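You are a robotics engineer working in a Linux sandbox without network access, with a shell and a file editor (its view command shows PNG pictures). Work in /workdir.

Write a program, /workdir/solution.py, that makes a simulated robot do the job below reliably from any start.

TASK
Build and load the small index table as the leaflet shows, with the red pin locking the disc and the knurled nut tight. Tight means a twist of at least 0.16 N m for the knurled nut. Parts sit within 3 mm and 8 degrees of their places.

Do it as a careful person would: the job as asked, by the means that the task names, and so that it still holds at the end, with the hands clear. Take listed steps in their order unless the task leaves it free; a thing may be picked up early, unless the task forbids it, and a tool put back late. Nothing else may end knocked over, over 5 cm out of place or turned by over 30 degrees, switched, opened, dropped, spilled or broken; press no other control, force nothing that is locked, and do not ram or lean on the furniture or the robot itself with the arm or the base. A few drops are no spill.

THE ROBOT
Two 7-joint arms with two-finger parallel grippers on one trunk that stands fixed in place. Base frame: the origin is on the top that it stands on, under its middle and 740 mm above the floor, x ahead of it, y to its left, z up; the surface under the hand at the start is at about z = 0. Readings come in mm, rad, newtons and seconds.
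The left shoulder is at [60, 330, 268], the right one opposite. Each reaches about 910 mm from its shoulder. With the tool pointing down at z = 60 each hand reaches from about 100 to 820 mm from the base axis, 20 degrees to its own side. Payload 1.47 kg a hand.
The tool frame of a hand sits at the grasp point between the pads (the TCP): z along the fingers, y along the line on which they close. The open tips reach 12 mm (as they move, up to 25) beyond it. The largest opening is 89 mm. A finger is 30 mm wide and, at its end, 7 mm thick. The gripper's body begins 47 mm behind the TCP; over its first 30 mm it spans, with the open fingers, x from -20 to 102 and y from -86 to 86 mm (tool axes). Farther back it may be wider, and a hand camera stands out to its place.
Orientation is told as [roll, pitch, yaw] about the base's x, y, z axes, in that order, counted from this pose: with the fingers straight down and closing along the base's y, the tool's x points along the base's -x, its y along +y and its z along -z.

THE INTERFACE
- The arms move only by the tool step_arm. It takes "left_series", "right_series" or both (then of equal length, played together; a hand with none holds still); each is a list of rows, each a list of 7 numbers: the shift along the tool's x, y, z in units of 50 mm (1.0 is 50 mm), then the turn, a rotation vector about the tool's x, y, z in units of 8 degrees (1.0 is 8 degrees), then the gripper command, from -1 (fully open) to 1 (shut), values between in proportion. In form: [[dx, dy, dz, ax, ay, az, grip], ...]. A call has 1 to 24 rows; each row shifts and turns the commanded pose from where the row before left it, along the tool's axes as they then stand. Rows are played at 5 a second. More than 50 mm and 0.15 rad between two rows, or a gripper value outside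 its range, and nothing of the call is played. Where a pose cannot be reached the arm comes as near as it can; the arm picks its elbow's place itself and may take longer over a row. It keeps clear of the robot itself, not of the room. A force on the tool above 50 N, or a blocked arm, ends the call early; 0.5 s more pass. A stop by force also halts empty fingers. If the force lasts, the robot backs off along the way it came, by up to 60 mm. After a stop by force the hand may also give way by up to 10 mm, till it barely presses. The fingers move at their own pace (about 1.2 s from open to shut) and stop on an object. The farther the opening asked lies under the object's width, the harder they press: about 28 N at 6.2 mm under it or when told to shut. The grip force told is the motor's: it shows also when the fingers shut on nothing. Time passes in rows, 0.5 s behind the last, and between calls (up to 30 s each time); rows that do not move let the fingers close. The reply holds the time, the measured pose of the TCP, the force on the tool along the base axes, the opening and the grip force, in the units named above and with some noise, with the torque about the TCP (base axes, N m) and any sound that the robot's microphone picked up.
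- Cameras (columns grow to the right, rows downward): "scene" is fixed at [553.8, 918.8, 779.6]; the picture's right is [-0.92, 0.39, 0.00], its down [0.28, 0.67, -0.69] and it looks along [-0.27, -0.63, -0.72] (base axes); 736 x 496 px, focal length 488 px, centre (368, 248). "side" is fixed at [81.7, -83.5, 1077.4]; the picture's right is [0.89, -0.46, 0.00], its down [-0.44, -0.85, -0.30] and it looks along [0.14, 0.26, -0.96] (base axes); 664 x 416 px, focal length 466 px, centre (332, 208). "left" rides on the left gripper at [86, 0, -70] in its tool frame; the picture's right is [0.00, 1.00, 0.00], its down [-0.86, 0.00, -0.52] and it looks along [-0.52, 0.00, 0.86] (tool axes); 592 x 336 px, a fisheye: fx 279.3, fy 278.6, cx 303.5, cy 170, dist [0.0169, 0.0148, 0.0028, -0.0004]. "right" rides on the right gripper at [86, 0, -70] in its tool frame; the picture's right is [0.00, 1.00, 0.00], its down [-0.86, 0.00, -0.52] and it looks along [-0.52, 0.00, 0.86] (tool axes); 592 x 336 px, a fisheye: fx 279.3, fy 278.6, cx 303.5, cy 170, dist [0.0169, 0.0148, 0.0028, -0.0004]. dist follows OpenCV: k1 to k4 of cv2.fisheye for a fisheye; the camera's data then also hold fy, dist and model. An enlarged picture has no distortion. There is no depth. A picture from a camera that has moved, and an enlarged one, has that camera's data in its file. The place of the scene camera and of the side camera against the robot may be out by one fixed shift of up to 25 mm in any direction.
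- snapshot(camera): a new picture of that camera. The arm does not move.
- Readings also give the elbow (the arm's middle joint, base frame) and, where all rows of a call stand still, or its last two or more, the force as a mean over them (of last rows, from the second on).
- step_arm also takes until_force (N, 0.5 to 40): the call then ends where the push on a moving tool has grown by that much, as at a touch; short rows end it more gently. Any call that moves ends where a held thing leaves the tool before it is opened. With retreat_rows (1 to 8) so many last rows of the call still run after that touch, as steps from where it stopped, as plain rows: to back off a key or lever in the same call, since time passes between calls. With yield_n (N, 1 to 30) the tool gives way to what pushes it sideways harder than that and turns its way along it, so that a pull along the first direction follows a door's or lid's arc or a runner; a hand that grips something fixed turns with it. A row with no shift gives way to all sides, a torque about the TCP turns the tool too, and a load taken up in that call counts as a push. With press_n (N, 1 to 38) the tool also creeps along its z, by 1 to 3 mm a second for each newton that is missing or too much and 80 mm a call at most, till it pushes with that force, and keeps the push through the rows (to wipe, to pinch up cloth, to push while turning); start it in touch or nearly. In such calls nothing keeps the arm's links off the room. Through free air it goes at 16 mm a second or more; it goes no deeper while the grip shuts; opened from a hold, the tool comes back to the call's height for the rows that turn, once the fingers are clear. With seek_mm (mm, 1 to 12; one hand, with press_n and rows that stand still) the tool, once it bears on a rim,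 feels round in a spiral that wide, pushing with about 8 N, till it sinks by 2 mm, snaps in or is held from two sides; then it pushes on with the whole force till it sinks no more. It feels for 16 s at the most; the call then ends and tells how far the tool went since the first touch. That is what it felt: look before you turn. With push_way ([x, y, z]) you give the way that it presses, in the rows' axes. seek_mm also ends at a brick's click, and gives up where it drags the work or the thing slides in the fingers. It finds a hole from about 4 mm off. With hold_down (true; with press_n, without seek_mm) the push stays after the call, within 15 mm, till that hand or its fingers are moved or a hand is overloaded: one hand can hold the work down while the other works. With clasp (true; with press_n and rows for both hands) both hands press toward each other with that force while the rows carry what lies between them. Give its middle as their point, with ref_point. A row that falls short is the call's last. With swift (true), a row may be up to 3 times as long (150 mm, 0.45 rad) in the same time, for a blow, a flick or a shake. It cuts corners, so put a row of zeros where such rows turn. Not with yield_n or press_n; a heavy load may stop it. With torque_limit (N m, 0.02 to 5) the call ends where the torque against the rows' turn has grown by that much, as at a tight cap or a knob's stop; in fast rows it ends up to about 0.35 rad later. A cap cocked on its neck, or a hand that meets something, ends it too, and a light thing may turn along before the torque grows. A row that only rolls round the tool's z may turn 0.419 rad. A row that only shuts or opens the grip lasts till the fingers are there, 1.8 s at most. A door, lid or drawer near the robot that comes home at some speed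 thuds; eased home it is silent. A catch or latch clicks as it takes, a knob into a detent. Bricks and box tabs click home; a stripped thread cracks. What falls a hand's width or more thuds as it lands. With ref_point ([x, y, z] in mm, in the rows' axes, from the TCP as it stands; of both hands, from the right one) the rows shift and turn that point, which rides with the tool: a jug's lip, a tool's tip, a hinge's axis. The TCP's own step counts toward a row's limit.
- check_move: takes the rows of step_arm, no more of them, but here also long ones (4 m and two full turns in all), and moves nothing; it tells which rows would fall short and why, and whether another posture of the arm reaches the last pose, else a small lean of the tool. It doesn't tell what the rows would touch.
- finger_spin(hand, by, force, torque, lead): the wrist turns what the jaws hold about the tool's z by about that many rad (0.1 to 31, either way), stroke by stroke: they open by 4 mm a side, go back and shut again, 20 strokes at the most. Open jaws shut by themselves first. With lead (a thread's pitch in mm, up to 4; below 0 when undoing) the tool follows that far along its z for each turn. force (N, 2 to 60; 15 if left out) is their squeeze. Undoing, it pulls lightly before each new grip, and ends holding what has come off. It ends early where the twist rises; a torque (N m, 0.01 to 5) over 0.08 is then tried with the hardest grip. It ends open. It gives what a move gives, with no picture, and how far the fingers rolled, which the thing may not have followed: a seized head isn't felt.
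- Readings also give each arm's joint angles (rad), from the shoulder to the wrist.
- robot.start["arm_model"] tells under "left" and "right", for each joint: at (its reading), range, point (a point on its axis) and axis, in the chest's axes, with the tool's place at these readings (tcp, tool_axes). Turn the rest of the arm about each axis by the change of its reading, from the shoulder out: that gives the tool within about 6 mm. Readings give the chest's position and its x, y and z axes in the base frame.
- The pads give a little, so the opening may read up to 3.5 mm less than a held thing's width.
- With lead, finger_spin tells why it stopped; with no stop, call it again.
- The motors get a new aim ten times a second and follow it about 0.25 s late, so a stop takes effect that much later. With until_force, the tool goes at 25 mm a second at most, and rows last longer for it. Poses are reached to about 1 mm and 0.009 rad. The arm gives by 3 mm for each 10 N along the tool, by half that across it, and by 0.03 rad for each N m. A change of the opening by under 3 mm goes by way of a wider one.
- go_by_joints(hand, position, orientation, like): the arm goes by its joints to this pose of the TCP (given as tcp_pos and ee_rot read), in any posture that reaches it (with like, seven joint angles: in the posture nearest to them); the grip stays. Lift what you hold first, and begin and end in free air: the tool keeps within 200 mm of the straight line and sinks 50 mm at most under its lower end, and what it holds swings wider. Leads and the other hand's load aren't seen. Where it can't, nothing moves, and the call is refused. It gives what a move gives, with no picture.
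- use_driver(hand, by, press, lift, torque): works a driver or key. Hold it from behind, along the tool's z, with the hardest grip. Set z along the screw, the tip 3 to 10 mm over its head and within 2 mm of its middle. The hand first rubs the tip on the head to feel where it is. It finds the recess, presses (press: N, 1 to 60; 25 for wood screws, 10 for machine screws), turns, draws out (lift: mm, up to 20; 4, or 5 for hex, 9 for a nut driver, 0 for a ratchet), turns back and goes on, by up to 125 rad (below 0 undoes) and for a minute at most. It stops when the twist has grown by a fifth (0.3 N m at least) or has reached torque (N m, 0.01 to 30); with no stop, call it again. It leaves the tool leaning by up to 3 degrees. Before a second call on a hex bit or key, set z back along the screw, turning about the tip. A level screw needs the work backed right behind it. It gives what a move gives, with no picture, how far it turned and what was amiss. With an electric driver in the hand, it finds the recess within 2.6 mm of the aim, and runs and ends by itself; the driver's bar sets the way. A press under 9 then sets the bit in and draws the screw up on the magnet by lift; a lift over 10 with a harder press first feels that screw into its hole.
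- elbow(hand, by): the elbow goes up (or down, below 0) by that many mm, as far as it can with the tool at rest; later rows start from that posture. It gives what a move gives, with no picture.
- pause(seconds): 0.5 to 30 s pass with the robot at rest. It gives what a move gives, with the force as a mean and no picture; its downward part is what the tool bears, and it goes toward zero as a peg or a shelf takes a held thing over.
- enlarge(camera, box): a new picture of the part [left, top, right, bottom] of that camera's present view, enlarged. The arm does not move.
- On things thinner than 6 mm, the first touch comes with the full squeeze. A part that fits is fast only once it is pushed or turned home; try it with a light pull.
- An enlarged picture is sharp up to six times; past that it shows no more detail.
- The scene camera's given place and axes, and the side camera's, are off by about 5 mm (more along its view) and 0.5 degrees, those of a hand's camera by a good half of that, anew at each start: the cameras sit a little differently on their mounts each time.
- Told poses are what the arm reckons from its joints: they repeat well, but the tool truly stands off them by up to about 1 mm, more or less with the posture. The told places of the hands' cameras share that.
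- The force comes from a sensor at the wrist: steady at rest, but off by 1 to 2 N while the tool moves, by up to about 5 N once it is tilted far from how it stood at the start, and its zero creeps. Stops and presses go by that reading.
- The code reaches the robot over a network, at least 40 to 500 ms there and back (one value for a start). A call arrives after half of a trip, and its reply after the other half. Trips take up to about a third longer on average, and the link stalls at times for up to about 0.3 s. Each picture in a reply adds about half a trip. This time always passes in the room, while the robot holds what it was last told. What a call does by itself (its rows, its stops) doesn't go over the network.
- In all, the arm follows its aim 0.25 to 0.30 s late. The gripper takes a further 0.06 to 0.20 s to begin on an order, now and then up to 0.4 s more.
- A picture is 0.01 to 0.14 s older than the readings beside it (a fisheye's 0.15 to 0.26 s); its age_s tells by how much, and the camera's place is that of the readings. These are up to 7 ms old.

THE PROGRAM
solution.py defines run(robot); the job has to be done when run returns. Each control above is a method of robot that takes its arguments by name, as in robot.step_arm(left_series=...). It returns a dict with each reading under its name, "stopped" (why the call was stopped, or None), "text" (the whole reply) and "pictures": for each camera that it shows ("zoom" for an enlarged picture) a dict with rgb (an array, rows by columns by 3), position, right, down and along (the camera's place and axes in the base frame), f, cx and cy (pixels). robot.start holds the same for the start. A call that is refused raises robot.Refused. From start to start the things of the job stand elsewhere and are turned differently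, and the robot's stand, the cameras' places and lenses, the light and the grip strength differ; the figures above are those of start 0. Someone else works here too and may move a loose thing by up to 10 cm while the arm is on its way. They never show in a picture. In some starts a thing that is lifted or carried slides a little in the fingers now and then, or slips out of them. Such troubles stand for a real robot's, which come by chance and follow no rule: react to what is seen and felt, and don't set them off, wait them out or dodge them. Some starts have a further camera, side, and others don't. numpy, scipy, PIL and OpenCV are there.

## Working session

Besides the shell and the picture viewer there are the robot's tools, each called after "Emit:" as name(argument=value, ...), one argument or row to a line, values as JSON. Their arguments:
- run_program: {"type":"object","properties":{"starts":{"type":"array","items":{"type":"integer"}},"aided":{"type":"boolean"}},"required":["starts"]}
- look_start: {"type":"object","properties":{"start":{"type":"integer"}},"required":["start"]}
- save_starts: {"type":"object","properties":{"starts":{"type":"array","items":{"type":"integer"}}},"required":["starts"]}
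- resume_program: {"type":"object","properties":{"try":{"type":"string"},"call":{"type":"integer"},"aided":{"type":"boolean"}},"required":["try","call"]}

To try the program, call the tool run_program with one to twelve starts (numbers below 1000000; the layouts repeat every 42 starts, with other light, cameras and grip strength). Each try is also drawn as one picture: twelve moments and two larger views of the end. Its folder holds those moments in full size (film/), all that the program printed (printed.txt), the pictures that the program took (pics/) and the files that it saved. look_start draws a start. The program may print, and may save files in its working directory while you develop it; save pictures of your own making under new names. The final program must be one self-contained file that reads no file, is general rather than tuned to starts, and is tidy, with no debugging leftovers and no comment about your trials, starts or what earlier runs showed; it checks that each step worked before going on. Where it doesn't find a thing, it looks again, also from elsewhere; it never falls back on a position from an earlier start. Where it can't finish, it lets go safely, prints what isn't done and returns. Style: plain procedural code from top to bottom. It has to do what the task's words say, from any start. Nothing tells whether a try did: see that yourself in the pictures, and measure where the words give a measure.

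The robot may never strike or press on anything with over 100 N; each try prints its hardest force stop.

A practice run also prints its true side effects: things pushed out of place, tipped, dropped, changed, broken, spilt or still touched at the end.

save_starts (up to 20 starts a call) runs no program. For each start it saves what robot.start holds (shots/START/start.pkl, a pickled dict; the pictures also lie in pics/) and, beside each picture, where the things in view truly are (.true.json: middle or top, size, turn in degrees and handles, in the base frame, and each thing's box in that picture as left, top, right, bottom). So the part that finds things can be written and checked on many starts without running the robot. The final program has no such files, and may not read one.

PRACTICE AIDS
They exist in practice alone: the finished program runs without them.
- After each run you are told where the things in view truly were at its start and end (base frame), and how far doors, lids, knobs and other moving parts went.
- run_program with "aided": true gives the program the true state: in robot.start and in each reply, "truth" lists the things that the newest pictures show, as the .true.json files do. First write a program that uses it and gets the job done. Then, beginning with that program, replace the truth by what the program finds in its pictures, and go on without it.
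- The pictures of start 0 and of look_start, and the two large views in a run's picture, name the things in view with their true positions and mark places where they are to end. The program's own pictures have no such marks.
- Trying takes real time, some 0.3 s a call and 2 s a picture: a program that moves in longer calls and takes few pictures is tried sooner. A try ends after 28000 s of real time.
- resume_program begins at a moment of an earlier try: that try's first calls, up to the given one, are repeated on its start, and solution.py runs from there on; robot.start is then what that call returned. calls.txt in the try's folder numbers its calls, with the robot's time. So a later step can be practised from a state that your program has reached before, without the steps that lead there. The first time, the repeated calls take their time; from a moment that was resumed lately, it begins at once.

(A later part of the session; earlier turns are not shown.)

View /workdir/pics/a.png

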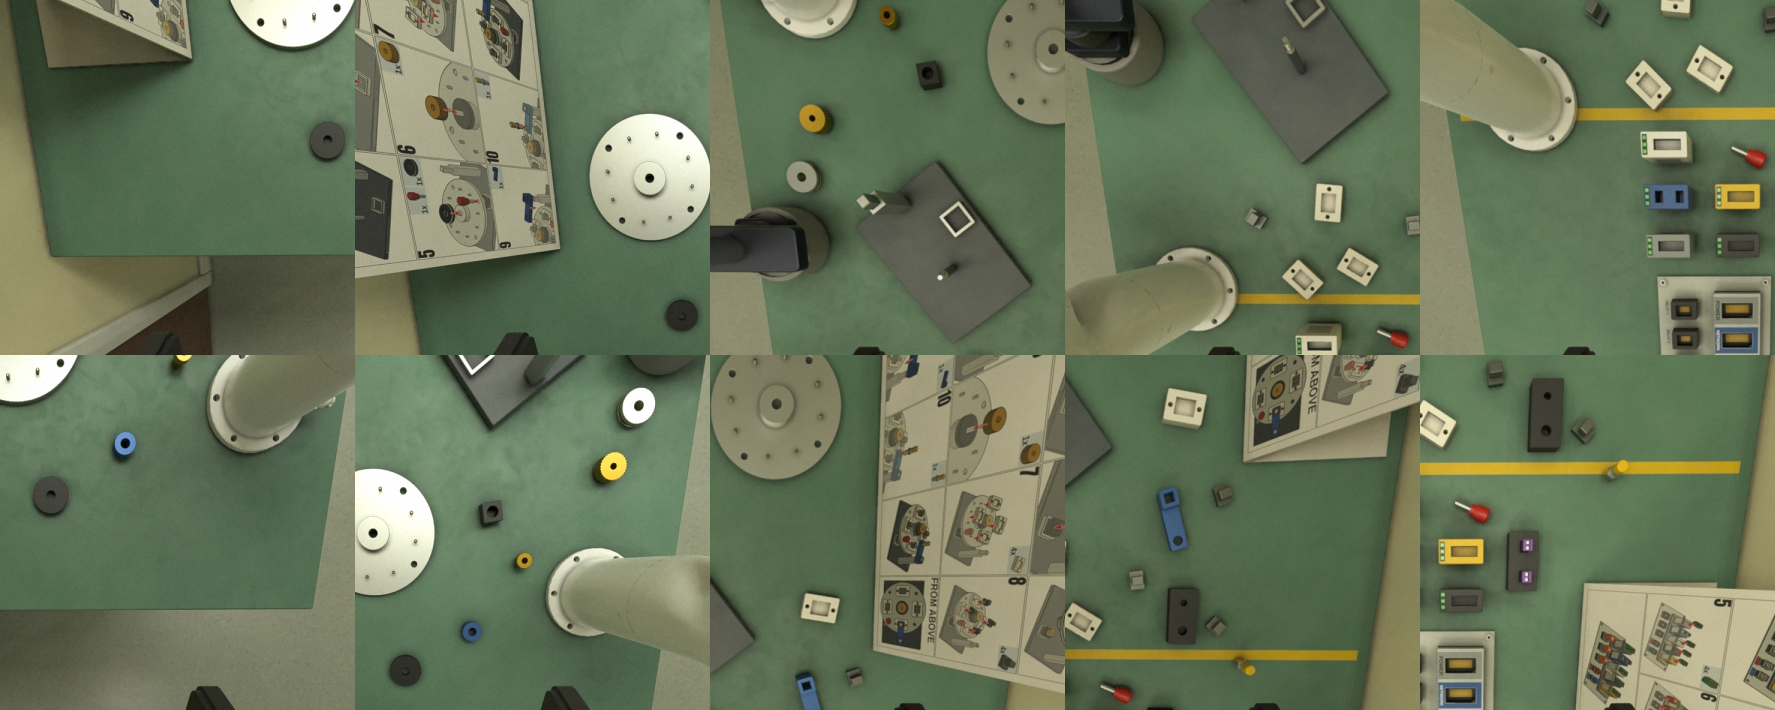

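```bash
cd /workdir && ls && cat dev.py && cat solution.py
```

```text
__pycache__
dev.py
kin.py
m1.py
m2.py
m3.py
m4.py
meas.py
pics
q_base.json
q_base2.json
runs
shots
show.py
solution.py
start0
tile.py
import numpy as np, cv2, pickle
from scipy.spatial.transform import Rotation as Ro
R0=np.diag([-1.,1,-1])
def rot(r,h): return Ro.from_euler('xyz',r[h+'_ee_rot']).as_matrix()@R0
def Rz(a): return Ro.from_euler('z',a,degrees=True).as_matrix()
def Ry(a): return Ro.from_euler('y',a,degrees=True).as_matrix()
def toolR(yaw,tilt=0): return Rz(yaw)@Ry(tilt)@R0
MP=np.array([86.4,0,-69.2]); s_,c_=0.5173,0.8558
MR=np.array([[0,1,0],[-c_,0,-s_],[-s_,0,c_]]).T
class Arm:
    def __init__(s,robot,h):
        s.robot=robot;s.h=h;r=robot.start;s.p=np.array(r[h+'_tcp_pos']);s.yaw=0;s.tilt=0;s.R=rot(r,h);s.g=-1;s.r=r
    def go(s,p,yaw=None,tilt=0,g=None,**kw):
        yaw=s.yaw if yaw is None else yaw
        if g is not None: s.g=g
        p=np.array(p,float)
        n=int(max(np.linalg.norm(p-s.p)/40,np.hypot(yaw-s.yaw,tilt-s.tilt)/8,0))+1
        rows=[];P,R=s.p,s.R
        for k in range(1,n+1):
            t=k/n;P2=s.p+(p-s.p)*t;R2=toolR(s.yaw+(yaw-s.yaw)*t,s.tilt+(tilt-s.tilt)*t)
            rows.append([*(R.T@(P2-P)/50),*(Ro.from_matrix(R.T@R2).as_rotvec(degrees=True)/8),s.g]);P,R=P2,R2
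        for k in range(0,n,24): s.r=s.robot.step_arm(**{s.h+'_series':[[float(v) for v in r] for r in rows[k:k+24]]},**kw)
        s.p,s.R,s.yaw,s.tilt=P,R,yaw,tilt
        e=np.array(s.r[s.h+'_tcp_pos'])-p
        if s.r['stopped'] or np.linalg.norm(e)>2: print('go',p,yaw,tilt,'err',e.round(1),s.r['stopped'])
        return s.r
    def look(s,c,rad,name=None):
        C=s.R@MR;o=s.p+s.R@MP
        v=C.T@(np.array(c,float)-o);d=np.linalg.norm(v);th=np.arccos(v[2]/d);u=v[:2]/np.hypot(*v[:2])*th*279+[303.5,170]
        h=max(279*np.arctan(rad/d),20)
        box=[max(0,u[0]-h),max(0,u[1]-h),min(592,u[0]+h),min(336,u[1]+h)]
        p=s.robot.enlarge(camera=s.h,box=[int(b) for b in box])['pictures']['zoom']
        p=dict(p,tcp=s.r[s.h+'_tcp_pos'],rot=s.r[s.h+'_ee_rot'],cmd=(s.p,s.R),q=s.r[s.h+'_joint angles'],box=box)
        if name:
            pickle.dump(p,open(name+'.pkl','wb'));cv2.imwrite(name+'.png',p['rgb'][...,::-1])
        return p
import sys; sys.path.insert(0,'/workdir')
from dev import *
def run(robot):
    L=Arm(robot,'left');R=Arm(robot,'right')
    def station(A,y,yaw,k):
        Rt=toolR(yaw,-20 if Ry(-20)@R0@[1,0,0]@[0,0,1]>0 else 20)
        t=-20 if Ry(-20)@R0@[1,0,0]@[0,0,1]>0 else 20
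        A.go(np.array([340,y,500])-Rt@MP,yaw,t)
        A.go(A.p,yaw,t)
        for j,box in enumerate(([112,0,332,220],[275,0,495,220])):
            p=robot.enlarge(camera=A.h,box=box)['pictures']['zoom'];p['hand']=A.h
            pickle.dump(p,open(f'sv_{k}_{j}.pkl','wb'))
        print(A.h,y,A.r[A.h+'_joint angles'],A.r[A.h+'_elbow'],t)
    L.go([max(L.p[0],250),max(L.p[1],330),420],90);R.go([300,-400,420],-90)
    robot.elbow(hand='left',by=200);robot.elbow(hand='right',by=200)
    for k,y in enumerate((290,540,790)): station(L,y,90,k)
    L.go([200,650,420],150,0)
    for k,y in enumerate((-480,-220,40)): station(R,y,-90,k+3)
    R.go([200,-600,420],-150,0)
    if 'side' in robot.start['pictures']:
        s=robot.start['pictures']['side']
        if s['position'][1]>700 and s['position'][2]<600:
            P=np.array([330,480,220.]);v=P-s['position'];az=np.degrees(np.arctan2(v[1],v[0]))%360
            for n,yaw,g in(('a',az,-1),('b',az,0),('c',az,.7),('d',az-90,0)):
                L.go(P,yaw,0,g)
                d=P+[0,0,110]-s['position'];u=np.array([d@s['right'],d@s['down']])/(d@s['along'])*s['f']+[s['cx'],s['cy']];h=160/np.linalg.norm(d)*s['f']
                p=robot.enlarge(camera='side',box=[int(max(0,u[0]-h)),int(max(0,u[1]-h)),int(u[0]+h),int(u[1]+h)])['pictures']['zoom'];p['cmd']=(L.p,L.R);p['w']=L.r['left_width']
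                pickle.dump(p,open(f'gr_{n}.pkl','wb'))
```

```bash
cd /workdir && cat meas.py && cat kin.py && cat tile.py && ls runs shots/0 start0/pics
```

```text
"""dev tool: joint fit of dims, poses and mount to the saved close-ups"""
import numpy as np, cv2, pickle, glob, os, json
from scipy.spatial.transform import Rotation as Ro
from scipy.ndimage import map_coordinates
np.set_printoptions(precision=2,suppress=True,linewidth=200)
def T(p=(0,0,0),R=np.eye(3)):
    M=np.eye(4);M[:3,:3]=R;M[:3,3]=p;return M
def rv(v): return Ro.from_rotvec(v,degrees=True).as_matrix()
MOUNT=T([86.4,0,-69.2],np.array([[0,1,0],[-.8558,0,-.5173],[-.5173,0,.8558]]).T)
def load(f):
    p=pickle.load(open(f,'rb'))
    U,_,V=np.linalg.svd(np.c_[p['right'],p['down'],p['along']])
    p['cam']=T(p['position'],U@V);p['img']=cv2.GaussianBlur(p['rgb'].astype(np.float32),(0,0),0.8);p['name']=f
    return p
# solid: (shape, lx, ly, z0, z1, x, y, flags)  flags: t top, b bottom, v vertical, s solid
def edges(sol,eye):
    P=[];D=[];I=[]
    for k,(sh,lx,ly,z0,z1,x,y,fl) in enumerate(sol):
        for f,z in(('t',z1),('b',z0)):
            if f not in fl: continue
            if sh=='o':
                a=np.arange(48)*np.pi/24;c,s=np.cos(a),np.sin(a)
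                P.append(np.c_[x+c*lx/2,y+s*lx/2,z+0*a]);D.append(np.c_[-s,c,0*a])
            else:
                t=np.linspace(-.38,.38,12);o=np.ones(12)
                for g in(-1,1):
                    P+=[np.c_[x+t*lx,y+g*ly/2*o,z*o],np.c_[x+g*lx/2*o,y+t*ly,z*o]];D+=[np.c_[o,0*o,0*o],np.c_[0*o,o,0*o]]
        if 'v' in fl:
            zz=z0+(z1-z0)*np.linspace(.15,.85,8);o=np.ones(8)
            if sh=='o':
                a=np.arctan2(eye[1]-y,eye[0]-x);b=np.arccos(min(1,lx/2/np.hypot(eye[1]-y,eye[0]-x)))
                cs=[(x+lx/2*np.cos(a+g*b),y+lx/2*np.sin(a+g*b)) for g in(-1,1)]
            else: cs=[(x+g*lx/2,y+h*ly/2) for g in(-1,1) for h in(-1,1)]
            for cx,cy in cs: P.append(np.c_[cx*o,cy*o,zz]);D.append(np.c_[0*o,0*o,o])
    return np.vstack(P),np.vstack(D)
def hidden(sol,P,eye,m=0.4):
    d=eye-P;d=np.where(abs(d)<1e-9,1e-9,d);h=np.zeros(len(P),bool)
    for sh,lx,ly,z0,z1,x,y,fl in sol:
        if 's' not in fl: continue
        a=(z0+m-P[:,2])/d[:,2];b=(z1-m-P[:,2])/d[:,2];lo=np.maximum(np.minimum(a,b),0);hi=np.minimum(np.maximum(a,b),1)
        q=P[:,:2]-[x,y]
        if sh=='o':
            A=(d[:,:2]**2).sum(1);B=(q*d[:,:2]).sum(1);C=(q**2).sum(1)-(lx/2-m)**2;S=B*B-A*C;s=np.sqrt(np.maximum(S,0))
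            lo=np.maximum(lo,(-B-s)/A);hi=np.minimum(hi,(-B+s)/A)
        else:
            e=np.array([lx,ly])/2-m;a=(-e-q)/d[:,:2];b=(e-q)/d[:,:2]
            lo=np.maximum(lo,np.minimum(a,b).max(1));hi=np.minimum(hi,np.maximum(a,b).min(1))
        h|=hi>lo
    return h
def proj(p,M,P):
    Q=P@M[:3,:3].T+M[:3,3];return Q[:,:2]/Q[:,2:]*p['f']+[p['cx'],p['cy']]
def search(p,uv,n,L,off=0.0):
    s=np.arange(-int(L)-3,int(L)+4);t=np.c_[-n[:,1],n[:,0]];prof=0
    for k in(-2,0,2):
        g=(uv[:,None]-off+n[:,None]*s[None,:,None]+k*t[:,None]).astype(np.float32)
        prof=prof+cv2.remap(p['img'],g[...,0],g[...,1],cv2.INTER_LINEAR,borderMode=cv2.BORDER_REPLICATE)/3
    G=np.linalg.norm(prof[:,2:]-prof[:,:-2],axis=2)/2;s=s[1:-1]
    pk=(G[:,1:-1]>=G[:,:-2])&(G[:,1:-1]>G[:,2:])
    sc=np.sqrt(G[:,1:-1])*pk*np.exp(-.5*(s[1:-1]/L)**2*2);i=sc.argmax(1)+1;r=np.arange(len(i))
    a,b,c=G[r,i-1],G[r,i],G[r,i+1];d=s[i]+.5*(a-c)/np.minimum(a-2*b+c,-1e-6)
    return d,b*(sc.max(1)>0)
def solve(items,par,free,Ls=(3,2,1.5,1,.7,.7,.5,.5),prior={},off=0.0):
    """items: (pic, fn(par)->(solids,pose))"""
    def geo(par,p,fn):
        sol,pose=fn(par);m=p.get('hand','')
        cam=p['cam']@np.linalg.inv(MOUNT)@T([par.get(m+k,0) for k in('mx','my','mz')])@MOUNT@T(R=rv([par.get(m+k,0) for k in('ra','rb','rc')]))
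        M=np.linalg.inv(cam)@pose;eye=np.linalg.inv(M)[:3,3];P,D=edges(sol,eye)
        return sol,M,eye,P,D
    p0=dict(par)
    for L in Ls:
        obs=[]
        for p,fn in items:
            sol,M,eye,P,D=geo(par,p,fn);uv=proj(p,M,P);t=proj(p,M,P+.1*D)-uv;t/=np.linalg.norm(t,axis=1)[:,None];n=np.c_[-t[:,1],t[:,0]]
            ok=~hidden(sol,P,eye)&(uv>4).all(1)&(uv<587).all(1);k=p['f']/np.linalg.norm(P-eye,axis=1)
            d,g=search(p,uv,n,max(2,L*np.median(k)),off);ok&=g>2
            obs.append((ok,uv+d[:,None]*n,n,k))
        def res(par):
            out=[]
            for (p,fn),(ok,q,n,k) in zip(items,obs):
                sol,M,eye,P,D=geo(par,p,fn);out.append((((proj(p,M,P)-q)*n).sum(1)/k)[ok])
            return np.concatenate(out)
        r=res(par);J=np.array([(res({**par,k:par[k]+.01})-r)/.01 for k in free]).T;dx=np.zeros(len(free))
        W=np.array([1/prior.get(k,10)**2*.2 for k in free]);e=np.array([par[k]-p0[k] for k in free])
        for it in range(8):
            w=1/(1+((r+J@dx)/(L*.3))**2);dx=-np.linalg.solve(J.T@(J*w[:,None])+np.diag(W),J.T@(w*r)+W*e)
        for k,v in zip(free,dx): par[k]+=v
    r=r+J@dx
    print('n',len(r),'med',np.median(abs(r)).round(3),' '.join(f'{k}={par[k]:.2f}' for k in free))
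    ims=[]
    for p,fn in items:
        sol,M,eye,P,D=geo(par,p,fn);im=p['rgb'].copy()
        for u in proj(p,M,P)[~hidden(sol,P,eye)]-off: cv2.circle(im,tuple(int(round(x*16)) for x in u),20,(255,0,255),-1,cv2.LINE_AA,4)
        ims.append(im)
    return ims
def sheet(ims,out,cols=4,s=.75):
    ims=[cv2.resize(i,None,fx=s,fy=s,interpolation=cv2.INTER_AREA) for i in ims]
    while len(ims)%cols: ims.append(ims[0]*0)
    cv2.imwrite(out,np.vstack([np.hstack(ims[i:i+cols]) for i in range(0,len(ims),cols)])[...,::-1])
def flat(q,pre=''): return T([q[pre+'x'],q[pre+'y'],0],rv([0,0,q.get(pre+'a',0)]))
import pickle,numpy as np
from scipy.spatial.transform import Rotation as Ro
np.set_printoptions(precision=3,suppress=True,linewidth=200)
st=pickle.load(open('/workdir/shots/0/start.pkl','rb'))
def fk(h,q):
    m=st['arm_model'][h];R=np.eye(3);t=np.zeros(3);pts=[];ax=[]
    for i in range(7):
        p=np.array(m['point'][i]);a=np.array(m['axis'][i]);pts.append(R@p+t);ax.append(R@a)
        Ri=Ro.from_rotvec(a*(q[i]-m['at'][i])).as_matrix()
        t=t+R@(p-Ri@p);R=R@Ri
    return R@m['tcp']+t+[0,0,268],R@np.array(m['tool_axes']).T,np.array(pts)+[0,0,268],np.array(ax)
if __name__=='__main__':
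  for h in('left','right'):
    p,R,pts,ax=fk(h,np.zeros(7));print(h,p,R,np.c_[pts,ax],sep='\n')
import sys
from PIL import Image
def tile(files,out,cols=2,rot=0,scale=1):
    ims=[Image.open(f).convert('RGB').rotate(rot) for f in files]
    ims=[i.resize((int(i.width*scale),int(i.height*scale)),Image.LANCZOS) if scale!=1 else i for i in ims]
    w=max(i.width for i in ims);h=max(i.height for i in ims)
    rows=(len(ims)+cols-1)//cols
    o=Image.new('RGB',(w*cols,h*rows))
    for k,i in enumerate(ims): o.paste(i,((k%cols)*w,(k//cols)*h))
    o.save(out)
if __name__=='__main__':
    tile(sys.argv[5:],sys.argv[1],int(sys.argv[2]),int(sys.argv[3]),float(sys.argv[4]))
runs:
002_start0
003_start0
004_start0
005_start0
006_start0
007_start0
008_start0
009_start0
010_start0
010_start10
010_start2
010_start4
010_start5
010_start6
010_start7
010_start9

shots/0:
pics
start.pkl

start0/pics:
000_left.json
000_left.png
000_right.json
000_right.png
000_scene.json
000_scene.png
000_side.json
000_side.png
```

View /workdir/start0/pics/000_scene.png

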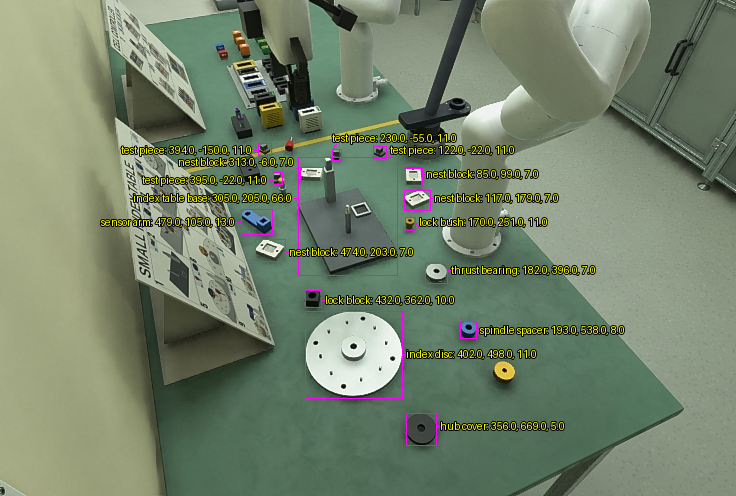

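```bash
cd /workdir && ls pics runs/008_start0 runs/009_start0 runs/006_start0 runs/010_start0 && cat shots/0/pics/*scene*.true.json | head -c 3000; cat m4.py | head -40
```

```text
pics:
a.png
b.png
l.png

runs/006_start0:
arm_-50.pkl
arm_-50.png
arm_0.pkl
arm_0.png
arm_60.pkl
arm_60.png
base_0.pkl
base_0.png
base_180.pkl
base_180.png
base_270.pkl
base_270.png
base_90.pkl
base_90.png
bearing_-50.pkl
bearing_-50.png
bearing_0.pkl
bearing_0.png
bearing_60.pkl
bearing_60.png
block_0.pkl
block_0.png
block_120.pkl
block_120.png
block_240.pkl
block_240.png
bush_180.pkl
bush_180.png
bush_90.pkl
bush_90.png
calls.txt
cover_0.pkl
cover_0.png
cover_120.pkl
cover_120.png
cover_240.pkl
cover_240.png
disc_0.pkl
disc_0.png
disc_120.pkl
disc_120.png
disc_240.pkl
disc_240.png
film
film.png
holder_-50.pkl
holder_-50.png
holder_0.pkl
holder_0.png
holder_60.pkl
holder_60.png
nest_0.pkl
nest_0.png
nest_120.pkl
nest_120.png
nest_240.pkl
nest_240.png
nut_0.pkl
nut_0.png
nut_120.pkl
nut_120.png
nut_240.pkl
nut_240.png
pics
piece_0.pkl
piece_0.png
piece_120.pkl
piece_120.png
piece_240.pkl
piece_240.png
pin_0.pkl
pin_0.png
pin_120.pkl
pin_120.png
pin_240.pkl
pin_240.png
post_0.pkl
post_0.png
post_180.pkl
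post_180.png
post_270.pkl
post_270.png
post_90.pkl
post_90.png
printed.txt
sensor_0.pkl
sensor_0.png
sensor_120.pkl
sensor_120.png
sensor_240.pkl
sensor_240.png
socket_0.pkl
socket_0.png
socket_180.pkl
socket_180.png
socket_270.pkl
socket_270.png
socket_90.pkl
socket_90.png
solution.py
spacer_0.pkl
spacer_0.png
spacer_120.pkl
spacer_120.png
spacer_240.pkl
spacer_240.png
spindle_0.pkl
spindle_0.png
spindle_180.pkl
spindle_180.png
spindle_270.pkl
spindle_270.png
spindle_90.pkl
spindle_90.png

runs/008_start0:
arm_180.pkl
arm_180.png
arm_300.pkl
arm_300.png
arm_60.pkl
arm_60.png
bearing_150.pkl
bearing_150.png
bearing_200.pkl
bearing_200.png
block_180.pkl
block_180.png
block_300.pkl
block_300.png
block_60.pkl
block_60.png
bush_110.pkl
bush_110.png
bush_150.pkl
bush_150.png
calls.txt
cover_180.pkl
cover_180.png
cover_300.pkl
cover_300.png
cover_60.pkl
cover_60.png
film
film.png
holder_180.pkl
holder_180.png
holder_300.pkl
holder_300.png
holder_60.pkl
holder_60.png
nest_180.pkl
nest_180.png
nest_300.pkl
nest_300.png
nest_60.pkl
nest_60.png
nut_180.pkl
nut_180.png
nut_300.pkl
nut_300.png
nut_60.pkl
nut_60.png
pics
piece_180.pkl
piece_180.png
piece_300.pkl
piece_300.png
piece_60.pkl
piece_60.png
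pin_180.pkl
pin_180.png
pin_300.pkl
pin_300.png
pin_60.pkl
pin_60.png
printed.txt
sensor_180.pkl
sensor_180.png
sensor_300.pkl
sensor_300.png
sensor_60.pkl
sensor_60.png
solution.py
spacer_180.pkl
spacer_180.png
spacer_300.pkl
spacer_300.png
spacer_60.pkl
spacer_60.png

runs/009_start0:
L.pk
base_a.pkl
base_a.png
base_b.pkl
base_b.png
base_c.pkl
base_c.png
bearing_c.pkl
bearing_c.png
bush_c.pkl
bush_c.png
calls.txt
disc_c.pkl
disc_c.png
film
film.png
fing_-1.pkl
fing_-1.png
fing_0.5.pkl
fing_0.5.png
fing_0.pkl
fing_0.png
fing_1.pkl
fing_1.png
grip_front-1.pkl
grip_front-1.png
grip_front0.5.pkl
grip_front0.5.png
grip_front0.pkl
grip_front0.png
grip_side-1.pkl
grip_side-1.png
grip_side0.pkl
grip_side0.png
holder_c.pkl
holder_c.png
hub_c.pkl
hub_c.png
nest_c.pkl
nest_c.png
nut_a.pkl
nut_a.png
nut_b.pkl
nut_b.png
pics
piece_c.pkl
piece_c.png
piece_d.pkl
piece_d.png
pin_c.pkl
pin_c.png
post_b.pkl
post_b.png
printed.txt
sensor_c.pkl
sensor_c.png
socket_b.pkl
socket_b.png
socket_c.pkl
socket_c.png
solution.py
spacer_c.pkl
spacer_c.png
spindle_a.pkl
spindle_a.png
spindle_b.pkl
spindle_b.png
spindle_c.pkl
spindle_c.png

runs/010_start0:
calls.txt
film
film.png
pics
printed.txt
solution.py
sv_0_0.pkl
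sv_0_1.pkl
sv_1_0.pkl
sv_1_1.pkl
sv_2_0.pkl
sv_2_1.pkl
sv_3_0.pkl
sv_3_1.pkl
sv_4_0.pkl
sv_4_1.pkl
sv_5_0.pkl
sv_5_1.pkl
{"time_s": 0.0, "things": [{"name": "index table base", "centre": [305.0, 205.0, 66.0], "size": [220.0, 150.0, 131.0], "yaw": -90.0, "tilt": 0, "foot_top_z": [0.0, 131.0], "box": [298, 157, 397, 275]}, {"name": "thrust bearing", "centre": [182.0, 396.0, 7.0], "size": [42.0, 42.0, 14.0], "yaw": -13.0, "tilt": 0, "foot_top_z": [0.0, 14.0], "box": [425, 263, 447, 283]}, {"name": "spindle spacer", "centre": [193.0, 538.0, 8.0], "size": [28.0, 28.0, 16.0], "yaw": 15.0, "tilt": 0, "foot_top_z": [0.0, 16.0], "box": [460, 321, 476, 338]}, {"name": "lock block", "centre": [432.0, 362.0, 10.0], "size": [26.0, 26.0, 20.0], "yaw": 153.0, "tilt": 0, "foot_top_z": [0.0, 20.0], "box": [305, 290, 321, 307]}, {"name": "lock bush", "centre": [170.0, 251.0, 11.0], "size": [21.0, 21.0, 22.0], "yaw": -140.0, "tilt": 0, "foot_top_z": [0.0, 22.0], "box": [405, 217, 415, 230]}, {"name": "index disc", "centre": [402.0, 498.0, 11.0], "size": [170.0, 170.0, 22.0], "yaw": 99.0, "tilt": 0, "foot_top_z": [0.0, 22.0], "box": [305, 311, 402, 398]}, {"name": "hub cover", "centre": [356.0, 669.0, 5.0], "size": [48.0, 48.0, 9.0], "yaw": -11.0, "tilt": 0, "foot_top_z": [0.0, 9.0], "box": [406, 413, 436, 445]}, {"name": "nest block", "centre": [85.0, 99.0, 7.0], "size": [50.0, 36.0, 13.0], "yaw": 67.0, "tilt": 0, "foot_top_z": [0.0, 13.0], "box": [405, 168, 422, 185]}, {"name": "test piece", "centre": [122.0, -22.0, 11.0], "size": [25.0, 19.0, 22.0], "yaw": 121.0, "tilt": 0, "foot_top_z": [0.0, 22.0], "box": [373, 146, 386, 158]}, {"name": "nest block", "centre": [313.0, -6.0, 7.0], "size": [50.0, 36.0, 13.0], "yaw": 152.0, "tilt": 0, "foot_top_z": [0.0, 13.0], "box": [300, 167, 323, 181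]}, {"name": "test piece", "centre": [395.0, -22.0, 11.0], "size": [25.0, 19.0, 22.0], "yaw": 70.0, "tilt": 0, "foot_top_z": [0.0, 22.0], "box": [273, 172, 282, 184]}, {"name": "nest block", "centre": [474.0, 203.0, 7.0], "size": [50.0, 36.0, 13.0], "yaw": 131.0, "tilt": 0, "foot_top_z": [0.0, 13.0], "box": [255, 239, 285, 261]}, {"name": "test piece", "centre": [394.0, -150.0, 11.0], "size": [25.0, 19.0, 22.0], "yaw": -62.0, "tilt": 0, "foot_top_z": [0.0, 22.0], "box": [258, 143, 271, 155]}, {"name": "nest block", "centre": [117.0, 179.0, 7.0], "size": [50.0, 36.0, 13.0], "yaw": 9.0, "tilt": 0, "foot_top_z": [0.0, 13.0], "box": [404, 190, 430, 210]}, {"name": "test piece", "centre": [230.0, -55.0, 11.0], "size": [25.0, 19.0, 22.0], "yaw": 59.0, "tilt": 0, "foot_top_z": [0.0, 22.0], "box": [332, 149, 341, 160]}, {"name": "sensor arm", "centre": [479.0, 105.0, 13.0], "size": [80.0, 24.0, 25.0], "yaw": 116.0, "tilt": 0, "foot_top_z": [0.0, 25.0], "box": [241, 209, 272, 234]}]}src=open('m3.py').read()
exec(src.split("do('block'")[0]); exec('def back'+src.split("def back")[1].split("n=back")[0])
def tri(obs):
    A=0;b=0
    for f,u in obs:
        a=back('runs/'+f+'.pkl',u,0);d=back('runs/'+f+'.pkl',u,10)-a;d/=np.linalg.norm(d);M_=np.eye(3)-np.outer(d,d);A=A+M_;b=b+M_@a
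    return np.linalg.solve(A,b)
n=tri([('009_start0/nut_a',(80,240)),('009_start0/nut_b',(169,312))]);print(n)
do('nut',['nut_[ab]'],lambda q:([('o',q['D'],0,q['b'],q['h'],0,0,'tbvs'),('o',q['d'],0,0,q['h'],0,0,'t')],fl(q)),dict(x=n[0],y=n[1],z=1,D=34,d=8.5,h=n[2]-1,b=n[2]-16),fixed=('z',),show=(0,-1))
a=tri([('008_start0/pin_60',(79,310)),('008_start0/pin_180',(420,142))]);b=tri([('008_start0/pin_60',(362,420)),('008_start0/pin_180',(150,330))]);print(a,b)
u=b-a;az=np.degrees(np.arctan2(u[1],u[0]))
def pin(q):
    s=[('o',q['d'],0,q['c'],q['l1'],0,0,'bvs'),('o',q['e'],0,0,1,0,0,'b'),('o',q['n'],0,q['l1'],q['l2'],0,0,'bvs'),('o',q['D'],0,q['l3'],q['l4'],0,0,'tbvs'),('o',q['E'],0,q['l4'],q['l5'],0,0,'ts')]
    return s,T([q['x'],q['y'],q['z']],rv([0,0,q['a']])@rv([0,90+q['t'],0]))
do('pin',['pin_*'],pin,dict(x=a[0],y=a[1],z=12,a=az,t=0,d=8,c=2.5,e=4,l1=26,n=16,l2=32,l3=36,D=22,l4=52,E=18,l5=54),show=(0,1,2,3),Ls=(3,3,2.5,2,1.5,1,1,.7,.5))
h=back('runs/008_start0/holder_60.pkl',(228,275),21);print(h)
do('holder',['holder_[0-9]*'],lambda q:([('b',q['l'],q['w'],0,q['h'],0,0,'tbs'),('o',q['d1'],0,0,q['h'],q['e1'],0,'t'),('o',q['d2'],0,0,q['h'],q['e2'],0,'t')],fl(q)),dict(x=h[0],y=h[1],z=1,a=90,l=80,w=44,h=20,d1=13,e1=-20,d2=9,e2=20),fixed=('z',),show=(0,2))
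for f,u in(('009_start0/sensor_c',(222,222)),):pass
sheet(out,'pics/a.png',4,.7)
```

```bash
cd /workdir && python3 tile.py pics/a.png 5 0 0.5 runs/009_start0/{base_a,bearing_c,bush_c,disc_c,nest_c,nut_a,piece_c,pin_c,sensor_c,spacer_c,holder_c,socket_c,spindle_c,post_b}.png runs/008_start0/{arm_60,block_60,cover_60,pin_60,sensor_60,piece_60}.png; python3 tile.py pics/b.png 4 0 0.6 runs/009_start0/{fing_-1,fing_0,fing_0.5,fing_1,grip_front-1,grip_front0.5,grip_side-1,grip_side0}.png
```

```text
(no output)
```

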